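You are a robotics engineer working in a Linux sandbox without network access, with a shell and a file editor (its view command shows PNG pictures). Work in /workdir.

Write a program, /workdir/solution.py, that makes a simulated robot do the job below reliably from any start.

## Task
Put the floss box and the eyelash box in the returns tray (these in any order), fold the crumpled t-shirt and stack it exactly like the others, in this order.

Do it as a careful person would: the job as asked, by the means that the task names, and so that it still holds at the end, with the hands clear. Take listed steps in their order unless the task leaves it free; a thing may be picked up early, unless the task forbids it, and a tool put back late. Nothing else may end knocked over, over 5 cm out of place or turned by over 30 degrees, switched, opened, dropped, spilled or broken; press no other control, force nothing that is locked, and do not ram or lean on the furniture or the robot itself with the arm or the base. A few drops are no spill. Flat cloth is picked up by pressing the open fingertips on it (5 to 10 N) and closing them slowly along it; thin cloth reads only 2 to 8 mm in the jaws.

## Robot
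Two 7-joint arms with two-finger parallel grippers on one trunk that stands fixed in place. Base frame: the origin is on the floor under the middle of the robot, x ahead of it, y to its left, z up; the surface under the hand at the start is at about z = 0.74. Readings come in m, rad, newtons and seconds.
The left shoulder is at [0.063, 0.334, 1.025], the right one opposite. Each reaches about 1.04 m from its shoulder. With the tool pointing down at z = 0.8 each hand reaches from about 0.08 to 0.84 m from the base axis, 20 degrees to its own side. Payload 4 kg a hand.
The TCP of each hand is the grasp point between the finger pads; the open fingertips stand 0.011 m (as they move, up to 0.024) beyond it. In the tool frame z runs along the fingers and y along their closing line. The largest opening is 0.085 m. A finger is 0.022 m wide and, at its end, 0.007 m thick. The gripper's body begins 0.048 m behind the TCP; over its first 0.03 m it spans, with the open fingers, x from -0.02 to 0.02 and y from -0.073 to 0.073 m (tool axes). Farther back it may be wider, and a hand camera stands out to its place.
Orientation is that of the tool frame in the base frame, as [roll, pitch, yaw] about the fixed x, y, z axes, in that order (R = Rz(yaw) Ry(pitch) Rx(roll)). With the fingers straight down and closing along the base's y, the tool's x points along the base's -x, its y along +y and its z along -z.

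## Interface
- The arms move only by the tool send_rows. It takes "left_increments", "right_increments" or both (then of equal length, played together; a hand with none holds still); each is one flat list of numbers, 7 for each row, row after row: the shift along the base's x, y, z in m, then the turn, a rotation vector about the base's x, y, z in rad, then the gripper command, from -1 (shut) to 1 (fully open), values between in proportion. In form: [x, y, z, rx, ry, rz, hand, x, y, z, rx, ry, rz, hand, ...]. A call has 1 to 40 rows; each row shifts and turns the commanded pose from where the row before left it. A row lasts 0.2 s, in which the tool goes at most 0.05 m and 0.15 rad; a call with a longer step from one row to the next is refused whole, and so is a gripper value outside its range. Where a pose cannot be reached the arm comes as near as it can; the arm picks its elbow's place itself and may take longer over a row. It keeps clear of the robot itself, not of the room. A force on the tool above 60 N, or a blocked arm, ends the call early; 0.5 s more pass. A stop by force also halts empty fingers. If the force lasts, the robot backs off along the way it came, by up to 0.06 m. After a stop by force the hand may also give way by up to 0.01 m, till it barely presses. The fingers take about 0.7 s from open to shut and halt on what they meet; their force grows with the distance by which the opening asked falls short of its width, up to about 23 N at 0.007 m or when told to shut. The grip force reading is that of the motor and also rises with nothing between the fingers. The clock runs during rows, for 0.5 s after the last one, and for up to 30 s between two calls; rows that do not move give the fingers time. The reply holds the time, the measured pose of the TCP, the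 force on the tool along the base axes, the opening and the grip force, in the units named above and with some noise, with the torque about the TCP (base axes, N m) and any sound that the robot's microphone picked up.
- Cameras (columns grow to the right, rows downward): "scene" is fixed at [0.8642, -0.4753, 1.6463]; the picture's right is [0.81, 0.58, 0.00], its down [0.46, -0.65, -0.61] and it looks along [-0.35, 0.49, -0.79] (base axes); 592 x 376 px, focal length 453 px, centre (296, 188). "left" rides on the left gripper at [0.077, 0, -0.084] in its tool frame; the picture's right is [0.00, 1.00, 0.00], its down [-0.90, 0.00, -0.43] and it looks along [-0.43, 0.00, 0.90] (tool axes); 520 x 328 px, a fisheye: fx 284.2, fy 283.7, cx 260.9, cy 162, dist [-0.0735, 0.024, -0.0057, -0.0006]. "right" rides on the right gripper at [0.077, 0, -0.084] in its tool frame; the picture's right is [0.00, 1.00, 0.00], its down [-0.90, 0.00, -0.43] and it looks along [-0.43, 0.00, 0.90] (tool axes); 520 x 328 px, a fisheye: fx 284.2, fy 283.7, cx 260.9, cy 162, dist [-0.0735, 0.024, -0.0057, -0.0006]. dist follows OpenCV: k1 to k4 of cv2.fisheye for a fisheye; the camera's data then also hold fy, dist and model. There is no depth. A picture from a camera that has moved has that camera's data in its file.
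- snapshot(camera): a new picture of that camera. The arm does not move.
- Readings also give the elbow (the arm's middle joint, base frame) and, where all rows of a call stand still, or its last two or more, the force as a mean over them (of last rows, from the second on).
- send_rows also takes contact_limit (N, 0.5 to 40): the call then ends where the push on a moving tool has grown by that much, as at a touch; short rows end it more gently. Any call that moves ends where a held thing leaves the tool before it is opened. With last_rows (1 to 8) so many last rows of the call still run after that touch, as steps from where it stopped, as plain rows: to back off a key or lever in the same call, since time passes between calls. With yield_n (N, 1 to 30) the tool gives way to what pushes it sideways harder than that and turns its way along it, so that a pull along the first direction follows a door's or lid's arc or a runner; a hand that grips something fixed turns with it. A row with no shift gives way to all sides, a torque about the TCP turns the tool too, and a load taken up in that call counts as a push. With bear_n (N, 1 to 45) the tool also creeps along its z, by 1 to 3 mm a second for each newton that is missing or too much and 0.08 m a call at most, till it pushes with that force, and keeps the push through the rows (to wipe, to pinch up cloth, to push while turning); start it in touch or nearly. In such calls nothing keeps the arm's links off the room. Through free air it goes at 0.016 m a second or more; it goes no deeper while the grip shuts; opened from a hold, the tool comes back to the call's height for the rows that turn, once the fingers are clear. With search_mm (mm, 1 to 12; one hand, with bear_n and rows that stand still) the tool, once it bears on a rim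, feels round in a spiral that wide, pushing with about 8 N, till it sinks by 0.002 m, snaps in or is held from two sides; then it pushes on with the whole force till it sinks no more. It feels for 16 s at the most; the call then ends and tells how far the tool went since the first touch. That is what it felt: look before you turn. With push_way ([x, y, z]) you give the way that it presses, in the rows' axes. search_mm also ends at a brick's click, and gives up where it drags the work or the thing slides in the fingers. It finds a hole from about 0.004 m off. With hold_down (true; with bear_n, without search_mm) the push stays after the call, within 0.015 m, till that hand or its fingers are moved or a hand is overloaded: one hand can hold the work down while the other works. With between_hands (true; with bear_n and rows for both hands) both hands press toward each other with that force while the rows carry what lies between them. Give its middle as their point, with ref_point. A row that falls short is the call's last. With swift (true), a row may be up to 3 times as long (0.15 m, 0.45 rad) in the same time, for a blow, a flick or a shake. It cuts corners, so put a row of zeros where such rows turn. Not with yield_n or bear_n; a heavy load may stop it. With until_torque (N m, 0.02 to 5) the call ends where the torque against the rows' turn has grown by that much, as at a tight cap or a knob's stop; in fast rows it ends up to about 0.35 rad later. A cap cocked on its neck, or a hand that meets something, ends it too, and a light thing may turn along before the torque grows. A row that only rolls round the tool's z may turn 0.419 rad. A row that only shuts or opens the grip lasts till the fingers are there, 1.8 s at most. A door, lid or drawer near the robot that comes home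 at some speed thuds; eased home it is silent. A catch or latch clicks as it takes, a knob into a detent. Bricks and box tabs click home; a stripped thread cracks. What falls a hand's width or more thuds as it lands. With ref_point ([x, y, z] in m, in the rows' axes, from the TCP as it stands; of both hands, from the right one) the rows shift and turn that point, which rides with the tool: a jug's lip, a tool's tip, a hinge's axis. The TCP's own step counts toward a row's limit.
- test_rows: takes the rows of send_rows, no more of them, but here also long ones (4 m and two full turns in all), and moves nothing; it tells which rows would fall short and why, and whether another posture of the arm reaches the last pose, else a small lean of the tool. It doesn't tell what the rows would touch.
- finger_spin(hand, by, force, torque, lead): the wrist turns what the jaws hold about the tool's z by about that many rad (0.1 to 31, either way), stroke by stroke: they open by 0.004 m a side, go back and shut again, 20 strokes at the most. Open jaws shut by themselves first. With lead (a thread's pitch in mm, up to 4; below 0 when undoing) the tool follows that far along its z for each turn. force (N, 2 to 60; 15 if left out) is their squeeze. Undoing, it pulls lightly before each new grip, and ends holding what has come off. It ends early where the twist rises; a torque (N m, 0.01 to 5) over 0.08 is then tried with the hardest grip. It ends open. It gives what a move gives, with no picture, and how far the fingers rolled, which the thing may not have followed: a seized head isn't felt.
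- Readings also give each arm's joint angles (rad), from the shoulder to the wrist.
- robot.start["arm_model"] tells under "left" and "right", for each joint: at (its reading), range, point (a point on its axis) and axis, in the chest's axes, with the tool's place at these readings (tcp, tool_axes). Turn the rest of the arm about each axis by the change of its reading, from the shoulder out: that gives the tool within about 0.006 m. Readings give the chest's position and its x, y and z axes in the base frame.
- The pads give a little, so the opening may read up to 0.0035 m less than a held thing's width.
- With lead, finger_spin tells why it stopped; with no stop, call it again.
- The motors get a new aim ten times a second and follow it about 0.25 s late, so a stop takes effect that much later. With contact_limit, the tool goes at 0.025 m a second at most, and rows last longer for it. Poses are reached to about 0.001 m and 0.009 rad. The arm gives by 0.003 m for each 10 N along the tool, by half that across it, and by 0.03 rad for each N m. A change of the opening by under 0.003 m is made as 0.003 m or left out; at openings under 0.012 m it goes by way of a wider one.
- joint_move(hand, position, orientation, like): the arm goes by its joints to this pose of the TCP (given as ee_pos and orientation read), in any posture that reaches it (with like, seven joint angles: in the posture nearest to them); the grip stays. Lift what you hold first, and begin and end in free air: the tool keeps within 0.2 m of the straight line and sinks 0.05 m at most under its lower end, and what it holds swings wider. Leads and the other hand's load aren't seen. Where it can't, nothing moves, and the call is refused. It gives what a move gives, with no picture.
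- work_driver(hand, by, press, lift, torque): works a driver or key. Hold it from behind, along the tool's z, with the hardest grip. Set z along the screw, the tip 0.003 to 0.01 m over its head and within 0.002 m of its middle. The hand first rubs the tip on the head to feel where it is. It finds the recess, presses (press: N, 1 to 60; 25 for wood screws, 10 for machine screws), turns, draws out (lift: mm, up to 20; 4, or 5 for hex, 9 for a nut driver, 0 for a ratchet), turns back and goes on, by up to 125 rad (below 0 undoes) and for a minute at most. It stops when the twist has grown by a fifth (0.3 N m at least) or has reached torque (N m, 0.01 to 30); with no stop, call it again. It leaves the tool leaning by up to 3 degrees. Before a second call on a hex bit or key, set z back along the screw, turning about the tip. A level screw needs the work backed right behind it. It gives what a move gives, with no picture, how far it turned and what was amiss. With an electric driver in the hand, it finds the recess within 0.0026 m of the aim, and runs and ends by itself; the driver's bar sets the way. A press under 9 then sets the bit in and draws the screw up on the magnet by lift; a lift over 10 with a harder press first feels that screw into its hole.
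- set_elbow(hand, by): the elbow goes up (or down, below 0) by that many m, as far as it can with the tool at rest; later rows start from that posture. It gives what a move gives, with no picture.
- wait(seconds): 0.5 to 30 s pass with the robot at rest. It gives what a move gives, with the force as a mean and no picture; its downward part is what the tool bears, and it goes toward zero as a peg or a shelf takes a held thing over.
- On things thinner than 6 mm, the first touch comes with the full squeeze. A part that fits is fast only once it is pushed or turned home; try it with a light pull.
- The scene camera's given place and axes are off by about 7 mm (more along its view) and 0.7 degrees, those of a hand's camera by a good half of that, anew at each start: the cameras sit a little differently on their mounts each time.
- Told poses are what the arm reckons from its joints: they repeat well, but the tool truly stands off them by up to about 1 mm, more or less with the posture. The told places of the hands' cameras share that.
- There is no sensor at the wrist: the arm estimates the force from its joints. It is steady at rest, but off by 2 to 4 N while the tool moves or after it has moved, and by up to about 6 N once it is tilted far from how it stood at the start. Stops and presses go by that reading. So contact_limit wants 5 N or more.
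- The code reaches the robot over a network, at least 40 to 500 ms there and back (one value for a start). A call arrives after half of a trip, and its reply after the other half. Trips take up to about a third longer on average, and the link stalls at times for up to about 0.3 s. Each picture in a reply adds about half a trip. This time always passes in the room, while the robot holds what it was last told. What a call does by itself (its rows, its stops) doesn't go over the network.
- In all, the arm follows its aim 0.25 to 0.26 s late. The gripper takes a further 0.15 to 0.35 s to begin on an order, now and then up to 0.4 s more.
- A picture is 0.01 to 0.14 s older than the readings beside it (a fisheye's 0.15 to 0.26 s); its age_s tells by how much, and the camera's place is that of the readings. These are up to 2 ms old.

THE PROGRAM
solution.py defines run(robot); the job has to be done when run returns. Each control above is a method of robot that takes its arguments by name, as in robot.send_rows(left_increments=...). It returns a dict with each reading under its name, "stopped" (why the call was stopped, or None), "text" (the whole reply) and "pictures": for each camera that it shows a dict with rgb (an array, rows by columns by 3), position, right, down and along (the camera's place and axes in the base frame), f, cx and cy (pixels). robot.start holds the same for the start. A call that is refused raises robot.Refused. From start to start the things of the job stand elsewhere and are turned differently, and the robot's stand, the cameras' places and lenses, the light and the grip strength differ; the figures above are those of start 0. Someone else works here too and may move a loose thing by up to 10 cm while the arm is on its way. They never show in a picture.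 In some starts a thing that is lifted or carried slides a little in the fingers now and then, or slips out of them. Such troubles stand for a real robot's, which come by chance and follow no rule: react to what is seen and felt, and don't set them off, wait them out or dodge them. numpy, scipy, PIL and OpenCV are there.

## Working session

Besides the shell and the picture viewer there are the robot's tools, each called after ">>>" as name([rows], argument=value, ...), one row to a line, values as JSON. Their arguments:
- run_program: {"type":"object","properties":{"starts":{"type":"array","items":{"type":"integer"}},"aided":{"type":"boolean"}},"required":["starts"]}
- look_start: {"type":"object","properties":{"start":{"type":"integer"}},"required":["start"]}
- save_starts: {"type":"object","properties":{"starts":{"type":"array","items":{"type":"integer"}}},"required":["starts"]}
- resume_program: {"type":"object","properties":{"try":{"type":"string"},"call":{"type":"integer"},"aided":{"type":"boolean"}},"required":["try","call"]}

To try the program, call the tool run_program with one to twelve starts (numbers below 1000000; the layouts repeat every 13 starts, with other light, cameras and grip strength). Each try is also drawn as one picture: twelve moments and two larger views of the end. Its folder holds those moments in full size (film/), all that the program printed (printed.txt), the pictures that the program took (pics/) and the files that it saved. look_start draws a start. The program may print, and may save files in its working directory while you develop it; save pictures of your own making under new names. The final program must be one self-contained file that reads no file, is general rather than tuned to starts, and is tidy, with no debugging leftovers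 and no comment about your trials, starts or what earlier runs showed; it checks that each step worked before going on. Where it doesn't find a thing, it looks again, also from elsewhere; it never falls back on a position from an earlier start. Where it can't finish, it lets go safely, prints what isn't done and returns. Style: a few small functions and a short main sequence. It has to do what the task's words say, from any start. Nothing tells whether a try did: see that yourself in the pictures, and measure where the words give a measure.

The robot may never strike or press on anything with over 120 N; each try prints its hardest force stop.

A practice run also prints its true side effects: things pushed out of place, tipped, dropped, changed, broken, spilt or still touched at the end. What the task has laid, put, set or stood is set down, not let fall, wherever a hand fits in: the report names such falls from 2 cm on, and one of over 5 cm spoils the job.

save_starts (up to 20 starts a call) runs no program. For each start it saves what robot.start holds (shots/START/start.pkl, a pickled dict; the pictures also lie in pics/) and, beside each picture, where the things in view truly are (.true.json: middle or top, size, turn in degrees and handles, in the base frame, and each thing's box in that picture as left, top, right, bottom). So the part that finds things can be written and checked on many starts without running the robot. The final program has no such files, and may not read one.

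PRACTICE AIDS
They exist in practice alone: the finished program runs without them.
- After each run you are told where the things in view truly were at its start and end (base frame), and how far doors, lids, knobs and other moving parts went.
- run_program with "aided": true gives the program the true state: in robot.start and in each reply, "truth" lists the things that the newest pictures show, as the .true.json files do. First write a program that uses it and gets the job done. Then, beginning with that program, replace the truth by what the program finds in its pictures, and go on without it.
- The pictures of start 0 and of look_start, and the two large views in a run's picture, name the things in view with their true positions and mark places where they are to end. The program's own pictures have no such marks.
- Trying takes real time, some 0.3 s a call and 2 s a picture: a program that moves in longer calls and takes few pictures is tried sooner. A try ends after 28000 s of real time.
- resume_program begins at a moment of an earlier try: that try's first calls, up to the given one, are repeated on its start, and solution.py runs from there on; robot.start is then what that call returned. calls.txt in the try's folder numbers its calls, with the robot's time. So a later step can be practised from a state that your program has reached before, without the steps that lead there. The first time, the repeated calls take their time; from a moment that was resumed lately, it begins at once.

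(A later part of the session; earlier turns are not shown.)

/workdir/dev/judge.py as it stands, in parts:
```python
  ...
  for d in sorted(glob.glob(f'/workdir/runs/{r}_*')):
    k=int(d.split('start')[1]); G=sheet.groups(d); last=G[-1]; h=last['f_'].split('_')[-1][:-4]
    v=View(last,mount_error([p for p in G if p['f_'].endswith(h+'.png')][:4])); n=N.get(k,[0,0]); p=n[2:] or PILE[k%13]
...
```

View /workdir/runs/059_start891/film.png

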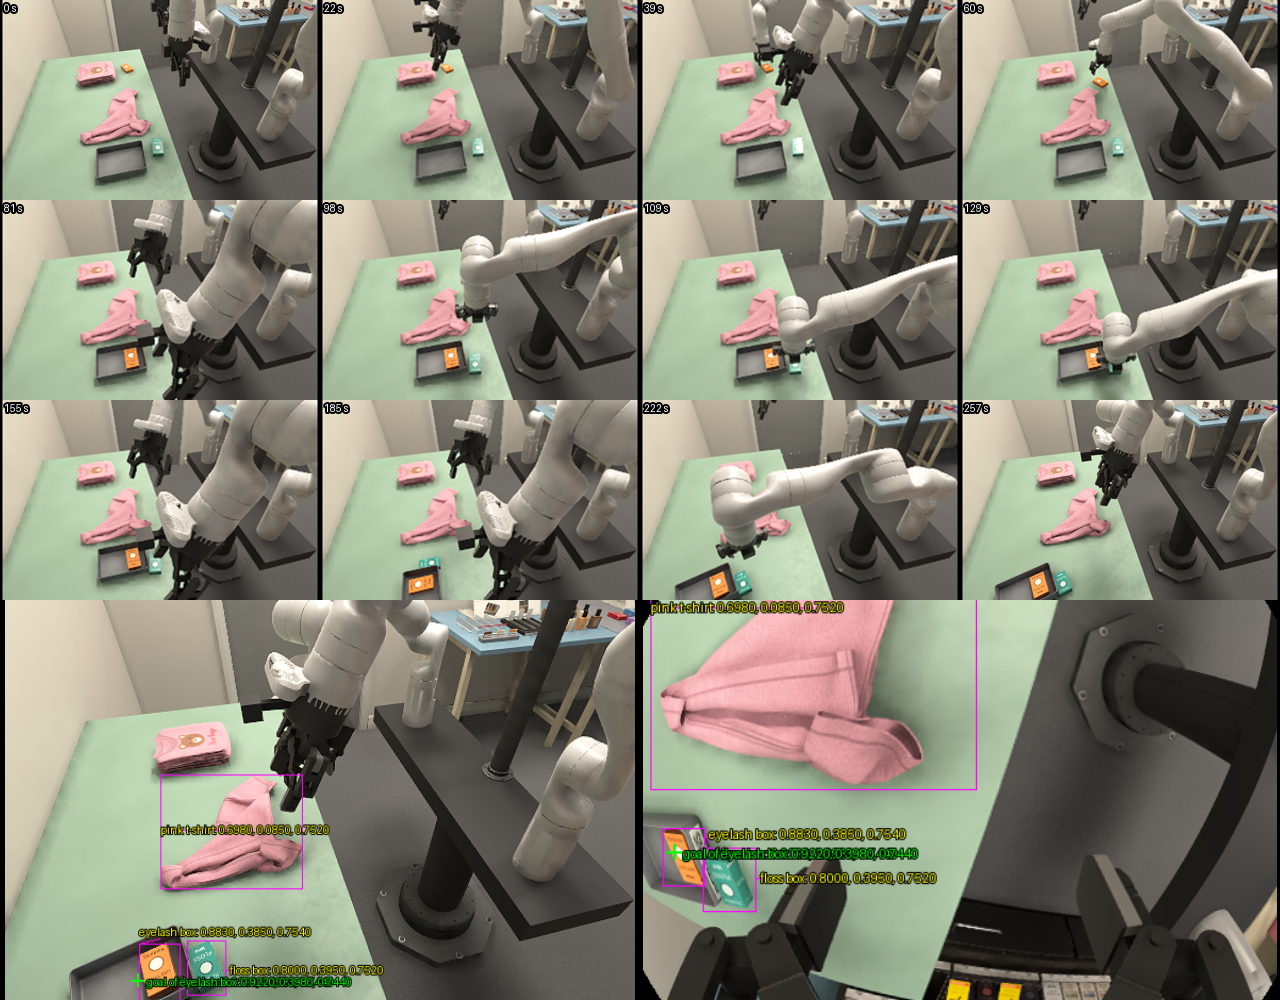

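```bash
cd /workdir; cat >> dev/necks.txt <<'E'
880 0.925 -0.204 0.838 -0.265 38
881 0.866 -0.448
882 0.908 -0.353
883 0.904 -0.39
884 0.919 -0.311
885 0.923 -0.365
886 0.939 -0.235
887 0.95 -0.274
888 0.944 -0.37
889 0.908 -0.362
890 0.903 -0.298
E
sed -i "s/k=int(d.split('start')\[1\]); G=/k=int(d.split('start')[1])\n    if k==891: continue\n    G=/" dev/judge.py; python3 dev/judge.py 059; cat runs/059_start891/printed.txt; cut -c1-200 runs/059_start891/calls.txt | tail -n 110; ls runs/059_start891/pics runs/059_start891/film
```

```text
880 L9  r size 226x188 (-3,-1) edges collar -2 fold -1 left -6 right +5 neck 106,-5 off own middle -0 hull 0.91 out [3, 7] W fold/mid/shoulder [166, 177, 188]
881 L10 r size 224x190 (-5,+1) edges collar +5 fold -10 left +9 right -8 neck 106,-1 off own middle -10 hull 0.90 out [13, 6] W fold/mid/shoulder [157, 169, 187]
882 L11 r size 229x192 (+0,+3) edges collar +1 fold -1 left +9 right -6 neck 99,24 off own middle 16 hull 0.91 out [8, 4] W fold/mid/shoulder [161, 179, 187]
883 L12 r size 225x197 (-4,+8) edges collar -17 fold +14 left +5 right +3 neck 87,2 off own middle 2 hull 0.87 out [13, 6] W fold/mid/shoulder [159, 180, 194]
884 L0  r size 229x194 (-0,+5) edges collar -2 fold +2 left +2 right +3 neck 102,-1 off own middle -1 hull 0.90 out [10, 6] W fold/mid/shoulder [164, 177, 191]
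885 L1  r size 231x192 (+2,+3) edges collar -4 fold +7 left +5 right -2 neck 101,17 off own middle 14 hull 0.93 out [4, 3] W fold/mid/shoulder [172, 185, 187]
886 L2  r size 226x197 (-3,+8) edges collar -13 fold +10 left +1 right +7 neck 90,-9 off own middle -5 hull 0.88 out [12, 8] W fold/mid/shoulder [161, 177, 192]
887 L3  r size 222x194 (-7,+5) edges collar -12 fold +5 left +1 right +4 neck 81,3 off own middle 4 hull 0.89 out [12, 5] W fold/mid/shoulder [160, 177, 192]
888 L4  r size 220x207 (-9,+18) edges collar -7 fold -1 left +17 right +0 neck 93,17 off own middle 8 hull 0.87 out [19, 6] W fold/mid/shoulder [161, 184, 198]
889 L5  r size 230x185 (+1,-4) edges collar +1 fold -1 left +3 right -7 neck 99,-19 off own middle -24 hull 0.90 out [8, 4] W fold/mid/shoulder [160, 172, 183]
890 L6  r size 235x195 (+6,+6) edges collar +5 fold +0 left +6 right -0 neck 102,5 off own middle 2 hull 0.91 out [10, 4] W fold/mid/shoulder [169, 180, 190]
Trying again: the floss box is not in the fingers
Trying again: the fingers did not get round the floss box
Trying again: the fingers did not get round the floss box
Trying again: the fingers did not get round the floss box
Trying again: a hand did not reach its place
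Trying again: the floss box has gone from under the hand
Trying again: the floss box has gone from under the hand
Not done: floss box into the tray, t-shirt folded and stacked (the floss box did not get into the tray)
50 77.3 s send_rows
51 80.8 s send_rows
52 80.9 s snapshot
53 82.4 s send_rows
54 82.5 s snapshot
55 84.0 s send_rows
56 84.1 s snapshot
57 86.2 s send_rows
58 86.3 s snapshot
59 90.8 s send_rows
60 91.8 s send_rows
61 93.6 s send_rows
62 95.0 s send_rows
63 96.4 s send_rows
64 98.0 s send_rows
65 98.8 s send_rows
66 99.6 s send_rows
67 103.1 s send_rows
68 103.2 s snapshot
69 105.1 s send_rows
70 105.2 s snapshot
71 109.5 s send_rows
72 111.0 s send_rows
73 112.3 s send_rows
74 113.3 s send_rows
75 114.9 s send_rows
76 115.7 s send_rows
77 116.5 s send_rows
78 119.9 s send_rows
79 120.0 s snapshot
80 121.9 s send_rows
81 122.0 s snapshot
82 126.7 s send_rows
83 127.7 s send_rows
84 128.8 s send_rows
85 129.8 s send_rows
86 131.3 s send_rows
87 132.2 s send_rows
88 133.0 s send_rows
89 136.5 s send_rows
90 136.7 s snapshot
91 138.7 s send_rows
92 138.8 s snapshot
93 143.5 s send_rows
94 145.0 s send_rows
95 146.9 s send_rows
96 148.1 s send_rows
97 150.3 s send_rows
98 151.1 s send_rows
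99 151.9 s send_rows
100 155.5 s send_rows
101 155.6 s snapshot
102 158.2 s send_rows
103 158.3 s snapshot
104 163.0 s send_rows
105 164.0 s send_rows
106 165.9 s send_rows
107 171.5 s send_rows
108 175.2 s send_rows
109 177.6 s send_rows
110 178.8 s send_rows
111 179.8 s send_rows
112 181.0 s send_rows
113 184.6 s send_rows
114 184.7 s snapshot
115 186.6 s send_rows
116 186.7 s snapshot
117 189.6 s send_rows
118 189.7 s snapshot
119 192.5 s send_rows
120 192.6 s snapshot
121 194.9 s send_rows
122 195.0 s snapshot
123 197.0 s send_rows
124 197.1 s snapshot
125 201.4 s send_rows
126 202.9 s send_rows
127 204.7 s send_rows
128 210.3 s send_rows
129 213.7 s send_rows
130 214.6 s send_rows
131 217.1 s send_rows
132 218.3 s send_rows
133 220.4 s send_rows
134 221.2 s send_rows
135 222.1 s send_rows
136 226.2 s send_rows
137 226.3 s snapshot
138 228.8 s send_rows
139 228.8 s snapshot
140 234.1 s send_rows
141 234.2 s snapshot
142 235.5 s send_rows
143 236.3 s send_rows
144 237.1 s send_rows
145 238.3 s send_rows
146 242.3 s send_rows
147 242.4 s snapshot
148 244.2 s send_rows
149 244.3 s snapshot
150 249.6 s send_rows
151 249.7 s snapshot
152 251.0 s send_rows
153 251.8 s send_rows
154 252.6 s send_rows
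155 253.9 s send_rows
156 254.7 s send_rows
157 255.5 s send_rows
158 256.3 s send_rows
159 257.1 s send_rows
runs/059_start891/film:
00_0s.png
01_22s.png
02_39s.png
03_60s.png
04_81s.png
05_98s.png
06_109s.png
07_129s.png
08_155s.png
09_185s.png
10_222s.png
11_257s.png

runs/059_start891/pics:
000_left.json
000_left.png
000_right.json
000_right.png
000_scene.json
000_scene.png
006_left.json
006_left.png
007_left.json
007_left.png
008_right.json
008_right.png
009_right.json
009_right.png
011_left.json
011_left.png
012_right.json
012_right.png
015_left.json
015_left.png
016_right.json
016_right.png
018_right.json
018_right.png
021_right.json
021_right.png
023_left.json
023_left.png
026_right.json
026_right.png
028_right.json
028_right.png
041_left.json
041_left.png
043_right.json
043_right.png
046_left.json
046_left.png
047_left.json
047_left.png
048_left.json
048_left.png
049_left.json
049_left.png
050_left.json
050_left.png
051_left.json
051_left.png
064_right.json
064_right.png
066_right.json
066_right.png
068_right.json
068_right.png
071_right.json
071_right.png
083_right.json
083_right.png
086_right.json
086_right.png
097_right.json
097_right.png
100_right.json
100_right.png
111_right.json
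111_right.png
113_right.json
113_right.png
124_right.json
124_right.png
126_right.json
126_right.png
140_right.json
140_right.png
142_right.json
142_right.png
144_right.json
144_right.png
146_right.json
146_right.png
149_right.json
149_right.png
151_right.json
151_right.png
166_right.json
166_right.png
168_right.json
168_right.png
171_right.json
171_right.png
177_right.json
177_right.png
179_right.json
179_right.png
182_right.json
182_right.png
```

View /workdir/tmp/z.png

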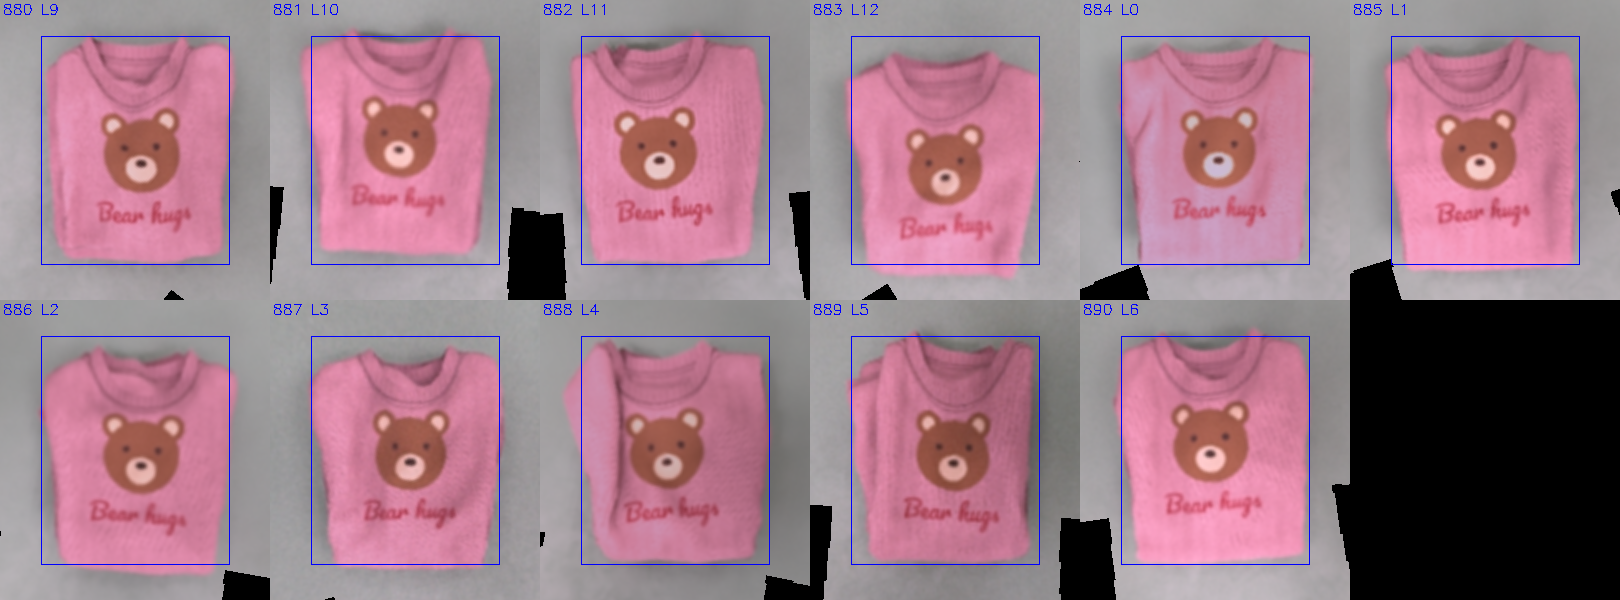

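```bash
cd /workdir; grep -n "^def \|^class " solution.py | head -n 120; grep -n "did not get round" solution.py
```

```text
40:class Trouble(Exception):
46:def heading(yaw):
50:def bearing(vector):
54:def wrap(angle, period=360.0):
58:def distance(a, b):
62:def share(value, low, high):
66:class Frame:
84:def rectangle(points):
91:def area(outline):
95:def squareness(outline):
99:def turned(turn, axis, angle):
103:def tool(yaw, lean=0.0, toward=None):
109:def tips_at(point, turn, opening=0.0):
117:def shifted(pose, by):
121:def shoulder(hand):
125:def nearer_hand(spot):
129:def wrist_from_shoulder(hand, pose):
133:def in_reach(hand, pose):
137:def within_reach(hand, pose):
144:def looking(hand, spot):
154:def resting(hand, clear_of=0.0):
161:def grip_command(opening):
165:class Arms:
231:def let_go(arms):
245:def attempt(arms):
256:class View:
287:def mount_error(pictures):
300:def whiteness(picture):
304:class Eyes:
356:def pinkness(c):
360:def cloth(c):
366:def teal(c):
370:def orange(c):
374:def grey(c):
378:def glare(c):
389:def fit_block(views, block, allowed, glossy=False):
411:def merged(views, score, z):
421:def outlines(mask):
429:def table_edge(views):
435:def squarest_cloth(eyes):
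446:def find_pile(eyes, near=None, top=None):
463:def level_of(spot, first, second):
471:def feel_top(arms, pile):
482:class Table:
544:def box_grasp(place, lean, opening):
549:def pick_box(arms, table, box):
573:def check_box(arms, hand, box):
578:def set_box(arms, table, hand, box, place, floor):
594:def hand_over_place(table, box):
606:def return_box(arms, table, box, along, yaw):
626:def pinch(arms, table, grasps, opening, z=TABLE - 0.0005):
645:def check_hold(arms, hands):
650:def release(arms, hands, opening):
655:def hang(arms, table, middle, half_spans, way_up, way_down):
674:def tips_of(table, outline):
684:def tip_grasp(table, hand, outline, tip, ahead):
699:def hang_by_tips(arms, table, outline):
711:def near_end(outline):
722:def hem_corners(outline, hem):
728:def hem_shows(outline):
734:def hang_by_hem(arms, table, outline):
747:def lies_long(outline):
752:def hem_gathered(outline):
758:def spread_shirt(arms, table):
772:def collar_of(outline, hem, side):
786:def fold_side(arms, table, shirt, side, far, from_hem):
805:def edge_of(outline, shirt, side, along):
811:def bulge(outline, hem, side):
818:def strip_of(outline):
828:def fold_sides(arms, table, outline):
848:def astride(pile, line, roll):
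860:def holding(grasps, z):
864:def over_pile(pile, s, z, roll=90):
868:def shortfall(pile):
877:def fold_in_half(arms, table, strip):
895:def lay_on_pile(arms, pile):
911:def top_of(table):
920:def square_up(arms, table):
939:def check_pile(table):
948:def fold_and_stack(arms, table):
962:def run(robot):
567:        raise Trouble(f"the fingers did not get round the {box.name}")
```

```bash
cd /workdir; sed -n 160,255p solution.py; sed -n 380,410p solution.py; sed -n 482,625p solution.py; sed -n 945,976p solution.py; ls -ld --time-style=full-iso runs/05[789]_* | awk '{print $7,$9}' | cut -c1-8,19-; ls -l --time-style=full-iso dev/sol_05[789].py
```

```text
def grip_command(opening):
    return np.clip(2 * opening / OPEN - 1, -1, 1)


class Arms:
    """Moves the hands through poses; a step is a dict from hand to Pose."""

    def __init__(self, robot):
        self.robot, self.state = robot, dict(robot.start)
        self.opening = {hand: OPEN for hand in SIDE}

    def pose(self, hand):
        turn = Rotation.from_euler("xyz", self.state[hand + "_orientation"])
        return Pose(np.array(self.state[hand + "_ee_pos"]), turn, self.opening[hand])

    def width(self, hand):
        return self.state[hand + "_grip_width"]

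    def rows(self, steps, speed):
        now = {hand: self.pose(hand) for step in steps for hand in step}
        rows = {hand: [] for hand in now}
        for step in steps:
            goal = {**now, **step}
            shifts = {hand: goal[hand].position - now[hand].position for hand in now}
            turns = {hand: (goal[hand].turn * now[hand].turn.inv()).as_rotvec() for hand in now}
            longest, widest = (max(map(np.linalg.norm, moves.values())) for moves in (shifts, turns))
            count = 1 + int(max(longest / (0.2 * speed), widest / 0.145))
            for hand in now:
                for opening in np.linspace(now[hand].opening, goal[hand].opening, count + 1)[1:]:
                    rows[hand].append([*shifts[hand] / count, *turns[hand] / count, grip_command(opening)])
            now = goal
        return {hand + "_increments": np.array(rows[hand]) for hand in now}, now

    def send(self, rows, **options):
        reply = self.robot.send_rows(**{key: np.ravel(part).tolist() for key, part in rows.items()}, **options)
        self.state.update(reply)
        return reply["stopped"]

    def go(self, *steps, speed=0.24, **options):
        """Goes through the steps; returns whether a contact limit ended the move."""
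        for _ in range(2):
            rows, goal = self.rows(steps, speed)
            self.opening.update({hand: pose.opening for hand, pose in goal.items()})
            for first in range(0, max(map(len, rows.values())), 40):
                stopped = self.send({key: part[first:first + 40] for key, part in rows.items()}, **options)
                if stopped and "contact_limit" in options:
                    return True
                if stopped:
                    raise Trouble(f"a move was stopped: {stopped}")
            if all(distance(self.pose(hand).position, pose.position) < 0.012 for hand, pose in goal.items()):
                return False
            steps = (goal, goal)
        raise Trouble("a hand did not reach its place")

    def grip(self, hands, opening):
        self.opening.update({hand: opening for hand in hands})
        self.send({hand + "_increments": [0] * 6 + [grip_command(opening)] for hand in hands})

    def rise(self, hands, by):
        self.go({hand: within_reach(hand, shifted(self.pose(hand), by * UP)) for hand in hands})

    def unfold(self):
        """Brings both arms into the posture that reaches over the table."""
        for hand in SIDE:
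            pose = resting(hand)
            self.state.update(self.robot.joint_move(
                hand=hand, position=pose.position.tolist(), orientation=pose.turn.as_euler("xyz").tolist(),
                like=[0, 0.6, 0, 1.3, 0, 1.2, 0]))


def let_go(arms):
    """Lowers whatever the hands hold onto what lies below, opens them and lifts them clear."""
    holding = [hand for hand in SIDE if arms.width(hand) > arms.opening[hand] + 0.0008]
    lower = {hand: shifted(arms.pose(hand), (TABLE + 0.03 - arms.pose(hand).position[2]) * UP) for hand in holding}
    with suppress(Trouble, arms.robot.Refused):
        if holding:
            arms.go(lower, contact_limit=8)
    for hand in SIDE:
        with suppress(Trouble, arms.robot.Refused):
            arms.grip([hand], min(OPEN, arms.width(hand) + 0.025))
            arms.rise([hand], max(0, 0.95 - arms.pose(hand).position[2]))


@contextmanager
def attempt(arms):
    """A step that may fail and be tried anew."""
    try:
        yield
    except Trouble as trouble:
        print("Trying again:", trouble)
        let_go(arms)


# ---------------------------------------------------------------- seeing

    tint = np.hypot(c[..., 0] - c[..., 1], c[..., 2] - c[..., 1]) / (c[..., 1] + 0.1)
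    return share(tint, 0.05, 0.11) * share(c[..., 1], 0.95, 1.05) * share(pinkness(c), 0.25, 0.2)


FLOSS = Block("floss box", teal, (0.08, 0.045, 0.024))
EYELASH = Block("eyelash box", orange, (0.085, 0.05, 0.02))
TRAY = Block("returns tray", grey, (0.19, 0.13, 0.04))


def fit_block(views, block, allowed, glossy=False):
    """How well the block's outline fits at its best allowed place (up to 1), and that place."""
    def evidence(view):
        levels = [view.flat(TABLE + z) for z in (0.004, block.size[2])]
        return np.min([np.maximum(block.colour(c), glossy * glare(c)) for c in levels], 0)

    seen = np.nan_to_num(np.fmax.reduce([evidence(view) for view in views]), nan=0.5).astype(np.float32)
    half = int(0.7 * block.size[0] / RES) + 5
    cells = RES * np.stack(np.mgrid[-half:half + 1, -half:half + 1], -1)

    def fit_at(yaw):
        gap = Frame((0, 0), yaw, block.size).gap(cells)
        inside = share(gap, RES / 2, -RES / 2) * (gap > -0.016)
        outside = share(gap, -RES / 2, RES / 2) * (gap < 0.008)
        fit = allowed * cv2.filter2D(seen, -1, inside / inside.sum() - outside / outside.sum())
        return fit.max(), yaw, np.unravel_index(fit.argmax(), fit.shape)

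    rough = max(map(fit_at, range(0, 180, 10)))[1]
    fit, yaw, cell = max(map(fit_at, range(rough - 6, rough + 7)))
    return fit, Frame(GRID[cell], wrap(yaw, 180), block.size)


class Table:
    """Where things were last seen, and the lane between tray and pile in which the shirt is folded."""

    def __init__(self, eyes):
        self.eyes, self.places, self.shirt_centre = eyes, {}, None
        self.edge = table_edge([view for view in eyes.first if view.axes[2, 2] < -0.97])
        for block in (TRAY, FLOSS, EYELASH):
            if not self.spot(block, eyes.first):
                self.find(block)
        self.pile = find_pile(eyes)
        self.middle = self.lane(HALF_SHIRT * (-1, 1))

    def spot(self, block, views, nearby=False, least=0.4):
        """Notes where the views show a block, if they do; nearby keeps to its last place."""
        allowed = (GRID[..., 0] > self.edge) & (abs(GRID[..., 1]) < 0.56)
        if nearby:
            allowed &= distance(GRID, self.places[block].origin) < 0.125
        for other in set(self.places) - {block, TRAY} if block is not TRAY else ():
            allowed &= self.places[other].gap(GRID) > 0.005
        fit, place = fit_block(views, block, allowed, glossy=nearby and block is not TRAY)
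        if fit > least:
            self.places[block] = place
        return fit > least

    def find(self, block):
        """Looks for a block round its last place, and then all over the table."""
        steps = ((-0.06, 0), (-0.1, 0.12), (-0.1, -0.12), (0.08, 0))
        round_it = [self.places[block].origin + by for by in steps if block in self.places]
        all_over = [(x, y) for x in (0.56, 0.78) for y in (0.35, 0.1, -0.1, -0.35)]
        for spots, nearby, least in ((round_it, True, 0.55), (all_over, False, 0.4)):
            if any(self.spot(block, [self.eyes.from_above(spot)], nearby, least) for spot in spots):
                return
        raise Trouble(f"the {block.name} is not to be seen")

    def lane(self, half):
        """The y at which a shape, given by its left half from the table's edge on, has the most room."""
        half = np.vstack([np.linspace(a, b, 10) for a, b in zip(half, half[1:])])
        shape = np.vstack([half, half * (1, -1)])
        return max(np.arange(-0.15, 0.15, 0.005),
                   key=lambda y: min(self.room(shape + (self.edge, y)).min(), 0.045) - 0.2 * abs(y))

    def room(self, points):
        """How far points lie from both tray and pile."""
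        return np.minimum(self.places[TRAY].gap(points), self.pile.gap(points))

    def height(self, spot):
        """The height of what stands under a hand at that spot."""
        return TABLE + max(thing.size[2] * (thing.gap(spot) < 0.055) for thing in (self.places[TRAY], self.pile))

    def shirt(self, z=TABLE + 0.006):
        """The outline of the loose shirt."""
        for x, by in ((0.69, 0), (0.62, 0.05), (0.76, -0.05)):
            views = self.eyes.from_both_sides(x, self.middle + by)
            found = outlines((merged(views, cloth, z) > 0.55) & (self.pile.gap(GRID) > 0.008))
            if found:
                self.shirt_centre = found[0].mean(0)
                return found[0]
        raise Trouble("the shirt is not to be seen")


# ---------------------------------------------------------------- the boxes

def box_grasp(place, lean, opening):
    grasp = tips_at([*place.origin, TABLE + 0.003], tool(wrap(place.yaw + 50, 180) - 50, lean), place.size[1])
    return grasp._replace(opening=opening)


def pick_box(arms, table, box):
    """Grips a box with the left hand, or with the right where only that reaches; returns the hand."""
    left_reaches = in_reach("left", shifted(box_grasp(table.places[box], 20, OPEN), 0.08 * UP))
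    hand, lean = ("left", 20) if left_reaches else ("right", 0)
    for _ in range(3):
        place, aside = table.places[box], {OTHER[hand]: resting(OTHER[hand])}
        grasp = box_grasp(place, lean, OPEN)
        above, hover = ({hand: within_reach(hand, shifted(grasp, z * UP)), **aside} for z in (0.18, 0.08))
        arms.go(above, hover, hover)
        if hand in table.eyes.good and not table.spot(box, [table.eyes.view(hand)], nearby=True):
            raise Trouble(f"the {box.name} has gone from under the hand")
        now = table.places[box]
        if distance(now.origin, place.origin) < 0.015 and abs(wrap(now.yaw - place.yaw, 180)) < 10:
            break
    off = max((0, -0.008, 0.008), key=lambda t: min(0.003, *table.room([now.at(0, t + 0.055), now.at(0, t - 0.055)])))
    grasp = box_grasp(Frame(now.at(0, off), now.yaw, box.size), lean, box.size[1] + 0.026)
    arms.go({hand: shifted(grasp, 0.03 * UP)})
    if arms.go({hand: grasp}, contact_limit=10):
        raise Trouble(f"the fingers did not get round the {box.name}")
    arms.grip([hand], box.size[1] - 0.0035)
    check_box(arms, hand, box)
    return hand


def check_box(arms, hand, box):
    if not -0.002 < arms.width(hand) - box.size[1] < 0.004:
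        raise Trouble(f"the {box.name} is not in the fingers")


def set_box(arms, table, hand, box, place, floor):
    """Carries the held box low over the table and sets it down on a floor."""
    lean = np.degrees(np.arccos(-arms.pose(hand).turn.as_matrix()[2, 2].clip(-1, 1)))
    down = tips_at([*place.origin, floor + 0.003], tool(place.yaw, lean), box.size[1])
    down = down._replace(opening=arms.opening[hand])
    arms.go({hand: shifted(arms.pose(hand), 0.053 * UP)}, {hand: shifted(down, (TABLE + 0.053 - floor) * UP)})
    check_box(arms, hand, box)
    table.places[box] = place
    arms.go({hand: down}, contact_limit=10)
    if arms.pose(hand).position[2] > down.position[2] + 0.015:
        raise Trouble(f"something is in the way under the {box.name}")
    arms.grip([hand], box.size[1] + 0.01)
    arms.rise([hand], 0.06)
    arms.rise([hand], 0.1)


def hand_over_place(table, box):
    """A free place near the edge that both hands reach."""
    shirt = max(outlines((merged(table.eyes.first, cloth, TABLE) > 0.55) & (table.pile.gap(GRID) > 0.05)), key=area)
    spots = [np.array([table.edge + x, y]) for x in (0.065, 0.09) for y in np.arange(-0.3, -0.1, 0.01)]

    def room(spot):
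        from_shirt = -cv2.pointPolygonTest(shirt.astype(np.float32), tuple(spot), True)
        return min(from_shirt, table.room(spot), 0.075) + 0.05 * spot[1]

    return Frame(max(spots, key=room), -55, box.size)


def return_box(arms, table, box, along, yaw):
    """Puts a box in the tray, so far along it and so turned."""
    for _ in range(8):
        table.find(TRAY)
        table.find(box)
        tray = table.places[TRAY]
        if tray.gap(table.places[box].origin) < -0.02:
            return
        with attempt(arms):
            hand = pick_box(arms, table, box)
            if hand == "left":
                place = Frame(tray.at(along, 0), wrap(tray.yaw + yaw + 5, 180) - 5, box.size)
                set_box(arms, table, hand, box, place, TABLE + 0.004)
            else:
                set_box(arms, table, hand, box, hand_over_place(table, box), TABLE)
    raise Trouble(f"the {box.name} did not get into the tray")


# ---------------------------------------------------------------- the shirt

        raise Trouble("the shirt's print does not face up")


def fold_and_stack(arms, table):
    for _ in range(2):
        with attempt(arms):
            strip = fold_sides(arms, table, spread_shirt(arms, table))
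            table.pile = find_pile(table.eyes, table.pile.origin, feel_top(arms, table.pile))
            fold_in_half(arms, table, strip)
            lay_on_pile(arms, table.pile)
            break
    else:
        raise Trouble("the shirt did not get onto the pile")
    square_up(arms, table)
    check_pile(table)


def run(robot):
    arms = Arms(robot)
    to_do = ["eyelash box into the tray", "floss box into the tray", "t-shirt folded and stacked"]
    try:
        arms.unfold()
        table = Table(Eyes(arms))
        return_box(arms, table, EYELASH, -0.04, -90)
        to_do.pop(0)
        return_box(arms, table, FLOSS, 0.039, 0)
        to_do.pop(0)
        fold_and_stack(arms, table)
    except (Trouble, robot.Refused) as trouble:
        print(f"Not done: {', '.join(to_do)} ({trouble})")
        let_go(arms)
18:26:38 runs/057_start856
18:27:43 runs/057_start857
18:24:28 runs/057_start858
18:26:13 runs/057_start859
18:26:04 runs/057_start860
18:35:00 runs/057_start861
18:28:48 runs/057_start862
18:28:41 runs/057_start863
18:24:59 runs/057_start864
18:27:51 runs/057_start865
18:26:17 runs/057_start866
18:27:30 runs/057_start867
19:05:37 runs/058_start868
19:06:10 runs/058_start869
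19:05:13 runs/058_start870
19:05:34 runs/058_start871
19:04:24 runs/058_start872
19:06:29 runs/058_start873
19:09:10 runs/058_start874
19:05:44 runs/058_start875
19:04:20 runs/058_start876
19:07:45 runs/058_start877
19:06:55 runs/058_start878
19:06:50 runs/058_start879
19:38:03 runs/059_start880
19:39:14 runs/059_start881
19:39:33 runs/059_start882
19:39:48 runs/059_start883
19:39:30 runs/059_start884
19:39:06 runs/059_start885
19:38:49 runs/059_start886
19:38:55 runs/059_start887
19:39:37 runs/059_start888
19:39:21 runs/059_start889
19:38:14 runs/059_start890
19:21:23 runs/059_start891
-rw-r--r-- 1 agent agent 43607 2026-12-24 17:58:31.336854567 +0000 dev/sol_057.py
-rw-r--r-- 1 agent agent 43610 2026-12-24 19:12:02.200879831 +0000 dev/sol_059.py
```

```bash
cd /workdir; python3 - <<'E'
import cv2,numpy as np
d='runs/059_start891/pics/'
N=['068_right','071_right','083_right','086_right','097_right','100_right','111_right','113_right','124_right','126_right','140_right','151_right']
I=[]
for n in N:
    im=cv2.imread(d+n+'.png'); cv2.putText(im,n,(5,20),0,.7,(255,0,0),2); I.append(im)
cv2.imwrite('tmp/b891.png',np.vstack([np.hstack(I[i:i+3]) for i in range(0,12,3)]))
E
ls runs/059_start891; head -c 1200 runs/059_start891/pics/071_right.json
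```

```text
calls.txt
film
film.png
pics
printed.txt
solution.py
{"position": [0.5089, 0.222, 1.2036], "right": [0.7762, -0.6305, 0.0032], "down": [-0.6213, -0.7658, -0.1657], "along": [0.1069, 0.1266, -0.9862], "f": 284.2, "cx": 260.9, "cy": 162.0, "fy": 283.7, "dist": [-0.0735, 0.024, -0.0057, -0.0006], "model": "fisheye", "age_s": 0.207}
```

View /workdir/tmp/b891.png

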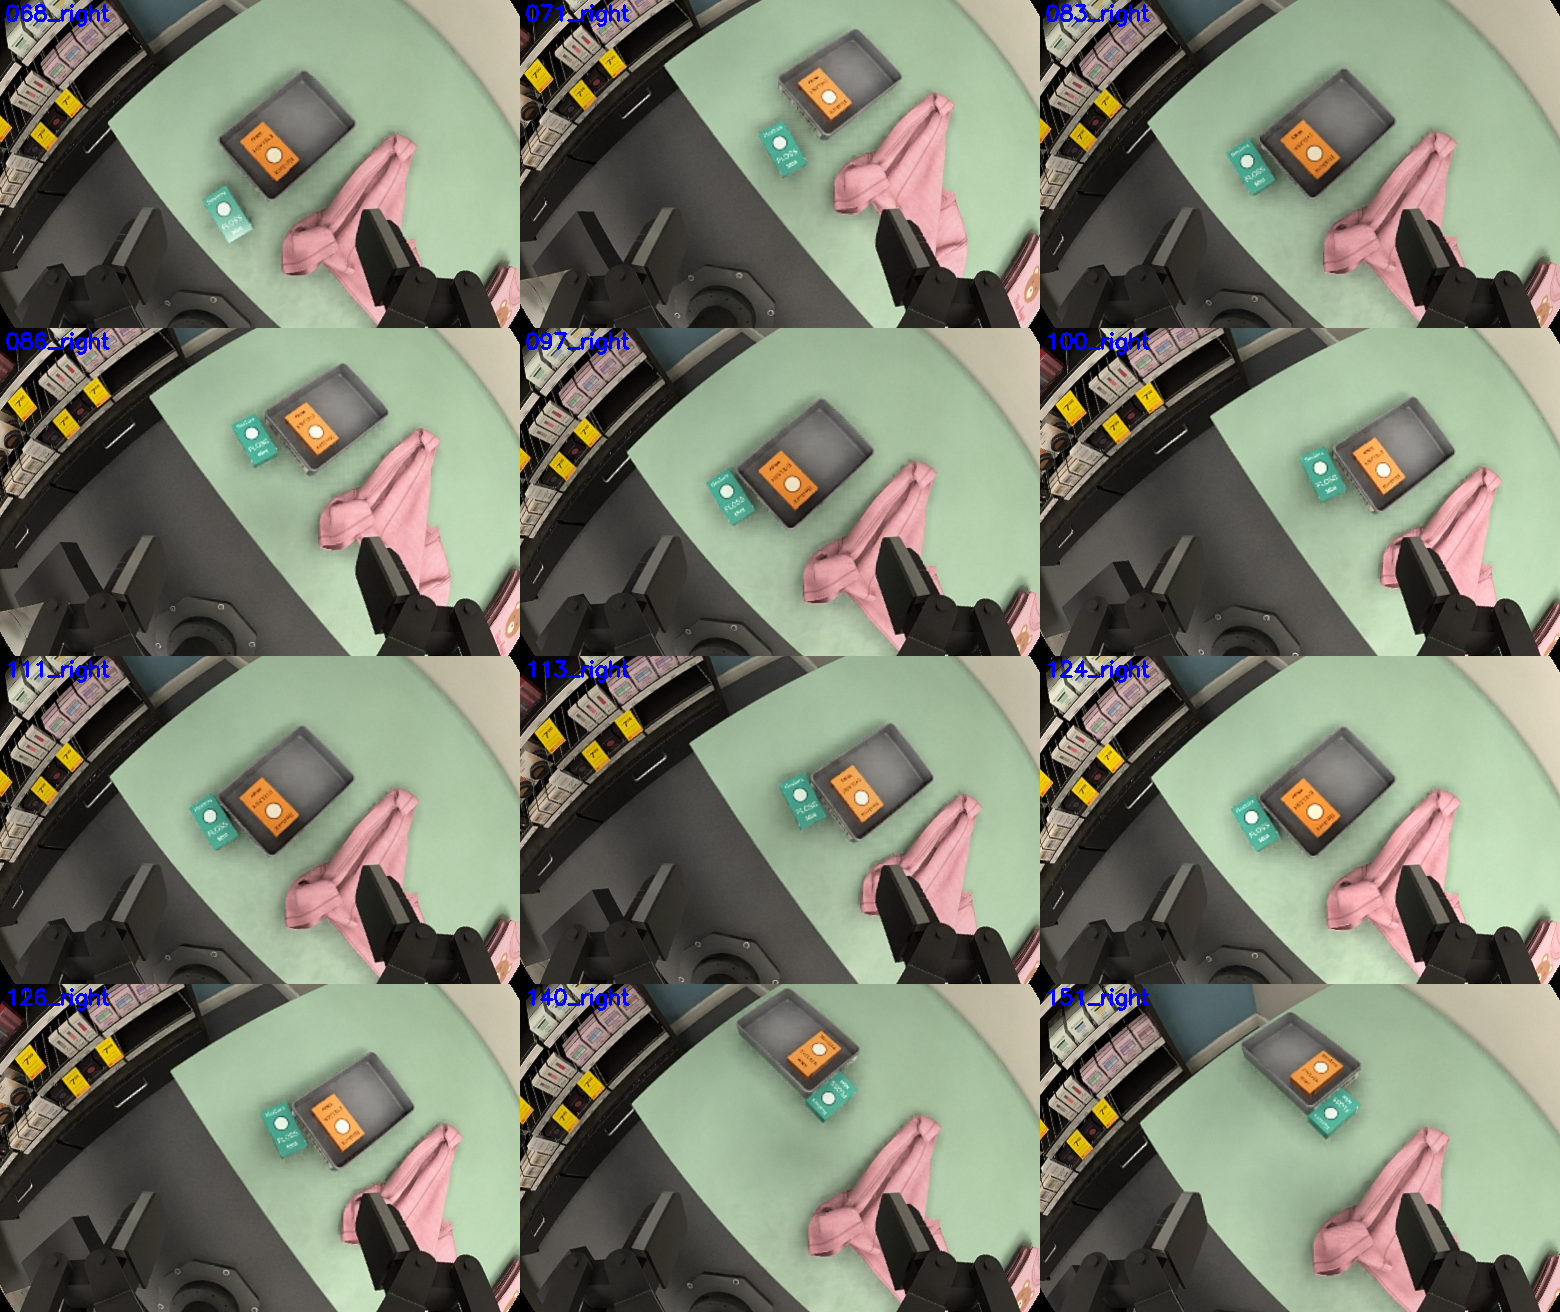

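```bash
cd /workdir; nproc; python3 - <<'E'
import glob,os,time,collections
R=collections.defaultdict(list)
for d in sorted(glob.glob('runs/*')):
    try:
        s=os.stat(d+'/solution.py').st_mtime; e=os.stat(d+'/film.png').st_mtime
        last=open(d+'/calls.txt').read().strip().split('\n')[-1]
        R[d.split('/')[1][:3]].append((s,e,last))
    except Exception as x: pass
for k,v in list(R.items())[-28:]:
    print(k,len(v),time.strftime('%H:%M',time.gmtime(min(a[0] for a in v))),[round((b-a)/60) for a,b,_ in v],v[0][2][:20])
E
sed -n 60,158p solution.py; sed -n 300,353p solution.py; sed -n 468,480p solution.py; sed -n 626,653p solution.py; cat dev/build.py; head -n 66 runs/059_start891/calls.txt | tail -n 18
```

```text
2
032 1 04:56 [-29968137] 128 227.7 s send_row
033 12 05:08 [-29968150, -29968149, -29968149, -29968150, -29968150, -29968149, -29968149, -29968149, -29968150, -29968148, -29968150, -29968150] 137 269.2 s send_row
034 12 05:48 [-29968189, -29968189, -29968189, -29968188, -29968189, -29968188, -29968188, -29968188, -29968188, -29968189, -29968188, -29968189] 151 277.3 s send_row
035 12 06:35 [-29968237, -29968237, -29968236, -29968236, -29968236, -29968236, -29968236, -29968237, -29968237, -29968236, -29968237, -29968237] 188 245.4 s send_row
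036 12 07:13 [-29968274, -29968273, -29968273, -29968274, -29968274, -29968274, -29968274, -29968273, -29968273, -29968274, -29968273, -29968273] 161 274.8 s send_row
037 12 08:35 [-29968355, -29968356, -29968355, -29968356, -29968356, -29968355, -29968356, -29968355, -29968355, -29968356, -29968356, -29968355] 144 283.3 s snapshot
038 1 09:13 [-29968393] 150 311.8 s snapshot
039 1 09:31 [-29968412] 149 286.3 s snapshot
040 1 09:49 [-29968429] 148 294.2 s snapshot
041 1 09:54 [-29968435] 149 323.0 s snapshot
042 1 10:04 [-29968444] 11 35.9 s send_rows
043 1 10:06 [-29968447] 16 24.2 s test_rows
044 12 10:08 [-29968449, -29968449, -29968449, -29968449, -29968449, -29968449, -29968450, -29968450, -29968450, -29968450, -29968450, -29968450] 151 320.0 s send_row
045 12 10:47 [-29968488, -29968489, -29968488, -29968489, -29968488, -29968489, -29968489, -29968489, -29968488, -29968488, -29968488, -29968489] 166 310.9 s send_row
046 12 11:52 [-29968553, -29968553, -29968553, -29968553, -29968553, -29968553, -29968553, -29968553, -29968553, -29968553, -29968553, -29968553] 172 314.5 s send_row
047 12 12:46 [-29968607, -29968606, -29968607, -29968607, -29968607, -29968606, -29968607, -29968606, -29968607, -29968606, -29968606, -29968606] 160 288.9 s send_row
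048 12 13:26 [-29968647, -29968648, -29968648, -29968648, -29968648, -29968648, -29968647, -29968646, -29968647, -29968648, -29968647, -29968647] 164 301.3 s send_row
049 12 13:57 [-29968678, -29968678, -29968679, -29968678, -29968679, -29968679, -29968679, -29968679, -29968679, -29968678, -29968678, -29968678] 149 274.1 s send_row
050 12 14:47 [-29968727, -29968728, -29968728, -29968727, -29968728, -29968727, -29968727, -29968728, -29968727, -29968728, -29968727, -29968728] 142 270.5 s send_row
051 12 15:37 [-29968778, -29968777, -29968777, -29968777, -29968777, -29968777, -29968778, -29968778, -29968778, -29968778, -29968777, -29968778] 156 293.1 s send_row
052 12 16:07 [-29968808, -29968807, -29968808, -29968808, -29968807, -29968808, -29968807, -29968807, -29968808, -29968807, -29968807, -29968808] 186 315.8 s send_row
053 12 16:39 [-29968840, -29968840, -29968840, -29968840, -29968840, -29968840, -29968840, -29968839, -29968840, -29968840, -29968840, -29968840] 166 296.0 s snapshot
054 12 17:10 [-29968872, -29968872, -29968872, -29968872, -29968872, -29968870, -29968870, -29968872, -29968870, -29968870, -29968870, -29968870] 149 274.5 s snapshot
055 1 17:46 [-29968907] 116 174.4 s send_row
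056 1 17:52 [-29968913] 105 181.4 s snapshot
057 12 18:00 [-29968920, -29968921, -29968920, -29968920, -29968920, -29968920, -29968921, -29968920, -29968921, -29968921, -29968921, -29968921] 149 285.1 s snapshot
058 12 18:39 [-29968960, -29968960, -29968960, -29968960, -29968960, -29968961, -29968961, -29968960, -29968961, -29968961, -29968961, -29968961] 153 308.4 s snapshot
059 12 19:13 [-29968994, -29968994, -29968994, -29968995, -29968994, -29968995, -29968995, -29968994, -29968995, -29968995, -29968994, -29968995] 146 268.8 s snapshot


def share(value, low, high):
    return np.clip((value - low) / (high - low), 0, 1)


class Frame:
    """A place on the table with a heading; s runs along the heading and t to its left."""

    def __init__(self, origin, yaw, size=None):
        self.origin, self.yaw, self.size = np.array(origin[:2], float), yaw, size
        self.axes = np.array([heading(yaw), heading(yaw + 90)])

    def at(self, s, t, *z):
        return np.append(self.origin + np.array([s, t]) @ self.axes, z)

    def local(self, points):
        return (np.asarray(points)[..., :2] - self.origin) @ self.axes.T

    def gap(self, points):
        """How far points lie outside the frame's rectangle."""
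        return (abs(self.local(points)) - np.array(self.size[:2]) / 2).max(-1)


def rectangle(points):
    """The smallest rectangle round the points, heading along its long side, away from the robot."""
    centre, size, angle = cv2.minAreaRect((points * 1000).astype(np.float32))
    yaw = angle if size[0] >= size[1] else angle + 90
    return Frame(np.array(centre) / 1000, wrap(yaw, 180), np.sort(size)[::-1] / 1000 + RES)


def area(outline):
    return cv2.contourArea(outline.astype(np.float32))


def squareness(outline):
    return area(outline) / np.prod(rectangle(outline).size)


def turned(turn, axis, angle):
    return Rotation.from_rotvec(np.radians(angle) * np.asarray(axis)) * turn


def tool(yaw, lean=0.0, toward=None):
    """Fingers down with the camera toward yaw, then leant so that they point toward a heading."""
    upright = Rotation.from_euler("xz", [180, yaw], degrees=True)
    return turned(upright, [*heading((yaw if toward is None else toward) - 90), 0], lean)


def tips_at(point, turn, opening=0.0):
    """The pose that has the fingertips round a point, with their lowest corner at its height."""
    axes = turn.as_matrix()
    beyond = np.sqrt(0.057 ** 2 - (opening / 2 - 0.0055) ** 2) - 0.0325
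    rise = 0.011 * abs(axes[2, 0]) + (opening / 2 + 0.007) * abs(axes[2, 1])
    return Pose(np.asarray(point) - beyond * axes[:, 2] + rise * UP, turn, opening)


def shifted(pose, by):
    return pose._replace(position=pose.position + by)


def shoulder(hand):
    return np.array([0.063, SIDE[hand] * 0.334, 1.025])


def nearer_hand(spot):
    return "left" if spot[1] > 0 else "right"


def wrist_from_shoulder(hand, pose):
    return pose.position - 0.31 * pose.turn.as_matrix()[:, 2] - shoulder(hand)


def in_reach(hand, pose):
    return np.linalg.norm(wrist_from_shoulder(hand, pose)) < REACH


def within_reach(hand, pose):
    """The pose drawn level toward the shoulder as far as the arm needs."""
    *out, up = wrist_from_shoulder(hand, pose)
    excess = max(0, np.hypot(*out) - np.sqrt(REACH ** 2 - up ** 2))
    return shifted(pose, [*-excess * heading(bearing(out)), 0])


def looking(hand, spot):
    """The pose from which a hand's camera looks down on a spot as steeply as the arm allows."""
    outward = bearing(spot - shoulder(hand)[:2])
    for turn in (tool(0, 25), tool(outward, 35), tool(outward, 45), tool(outward, 55)):
        pose = Pose(np.array([*spot, TABLE]) - turn.apply(CAMERA + 0.47 * SIGHT), turn, OPEN)
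        if in_reach(hand, pose):
            break
    return within_reach(hand, pose)


def resting(hand, clear_of=0.0):
    """The pose in which a hand waits on its own side, clear of a y where the other works."""
    return looking(hand, [0.654, SIDE[hand] * np.clip(0.33 + SIDE[hand] * clear_of, 0.33, 0.65)])


def whiteness(picture):
    return np.mean(picture["rgb"][20:230, 100:420].min(2) > 245)


class Eyes:
    """Takes views with the hands' cameras."""

    def __init__(self, arms):
        self.arms, self.burnt = arms, dict.fromkeys(SIDE, 0)
        taken = {hand: [arms.robot.start["pictures"][hand]] for hand in SIDE}
        for x, y in ((0.654, 0.33), (0.77, 0.33), (0.72, 0.14)):
            self.aim({hand: (x, side * y) for hand, side in SIDE.items()})
            for hand in SIDE:
                taken[hand].append(self.picture(hand))
        self.mount = {hand: mount_error(taken[hand]) for hand in SIDE}
        self.first = [View(picture, self.mount[hand]) for hand in self.good for picture in taken[hand]]

    @property
    def good(self):
        """The hands whose pictures have not stayed burnt out, or else the better one."""
        return [hand for hand in SIDE if self.burnt[hand] <= max(0.04, min(self.burnt.values()))]

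    def aim(self, spots):
        step = {hand: looking(hand, spot) for hand, spot in spots.items()}
        for hand in set(SIDE) - set(step):
            step[hand] = resting(hand, step[OTHER[hand]].position[1])
        self.arms.go(step, step)

    def picture(self, hand):
        """A picture, taken anew a few times while part of it is burnt out."""
        taken = []
        while len(taken) < 6 and all(whiteness(picture) > 0.015 for picture in taken):
            taken.append(self.arms.robot.snapshot(camera=hand)["pictures"][hand])
        best = min(taken, key=whiteness)
        self.burnt[hand] = max(self.burnt[hand], whiteness(best))
        return best

    def view(self, hand):
        return View(self.picture(hand), self.mount[hand])

    def from_above(self, spot):
        """One view from over a spot, or from as near to it as a working camera gets."""
        hand = max(self.good, key=lambda hand: SIDE[hand] * spot[1])
        self.aim({hand: (np.clip(spot[0], 0.56, 0.8), spot[1])})
        view = self.view(hand)
        return view if hand in self.good else self.from_above(spot)

    def from_both_sides(self, x, y):
        if len(self.good) == 2:
            self.aim({hand: (x, y + side * 0.14) for hand, side in SIDE.items()})
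            views = [self.view(hand) for hand in SIDE]
            if len(self.good) == 2:
                return views
        return [self.from_above((x, y + side * 0.1)) for side in SIDE.values()]
    return min(np.arange(TABLE + 0.01, TABLE + 0.14, 0.003), key=mismatch)


def feel_top(arms, pile):
    """The height of the pile's top, felt with the fingertips."""
    hand = nearer_hand(pile.origin)
    seen = tips_at(pile.at(-0.07, 0, TABLE + pile.size[2]), tool(0, 25))
    arms.go({hand: shifted(seen, 0.1 * UP), OTHER[hand]: resting(OTHER[hand])}, {hand: shifted(seen, 0.025 * UP)})
    touched = arms.go({hand: shifted(seen, -0.02 * UP)}, contact_limit=6)
    error = arms.pose(hand).position[2] - seen.position[2]
    arms.rise([hand], 0.1)
    return TABLE + pile.size[2] + touched * error

def pinch(arms, table, grasps, opening, z=TABLE - 0.0005):
    """Presses the open fingertips on the cloth and shuts them; grasps go from hand to (spot, turn)."""
    empty = list(grasps)
    for inward in (0, 0.006, 0.012):
        down = {}
        for hand in empty:
            spot, turn = grasps[hand]
            spot = spot + inward * heading(bearing(table.shirt_centre - spot))
            down[hand] = tips_at([*spot, z - inward / 10], turn, opening)
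        arms.go({hand: shifted(pose, 0.06 * UP) for hand, pose in down.items()})
        arms.go(down, down, speed=0.1)
        arms.grip(empty, 0)
        empty = [hand for hand in empty if arms.width(hand) < 0.0008]
        if not empty:
            break
        arms.rise(empty, 0.03)
    check_hold(arms, grasps)


def check_hold(arms, hands):
    if min(arms.width(hand) for hand in hands) < 0.0008:
        raise Trouble("the cloth is not in the fingers")


def release(arms, hands, opening):
    arms.grip(hands, opening)
    arms.rise(hands, 0.07)

import re,subprocess
s=open('/workdir/dev/prog.py').read()
s=s.replace('def note(*words):\n    pass\n\n\n','')
s='\n'.join(l for l in s.split('\n') if not re.match(r'\s*(if [^:]*: )?note\(',l))
assert 'note(' not in s
open('/workdir/solution.py','w').write(s); compile(s,'solution.py','exec'); print(len(s.split('\n')),'lines; longest',max(map(len,s.split('\n'))))
49 76.0 s send_rows
50 77.3 s send_rows
51 80.8 s send_rows
52 80.9 s snapshot
53 82.4 s send_rows
54 82.5 s snapshot
55 84.0 s send_rows
56 84.1 s snapshot
57 86.2 s send_rows
58 86.3 s snapshot
59 90.8 s send_rows
60 91.8 s send_rows
61 93.6 s send_rows
62 95.0 s send_rows
63 96.4 s send_rows
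64 98.0 s send_rows
65 98.8 s send_rows
66 99.6 s send_rows
```

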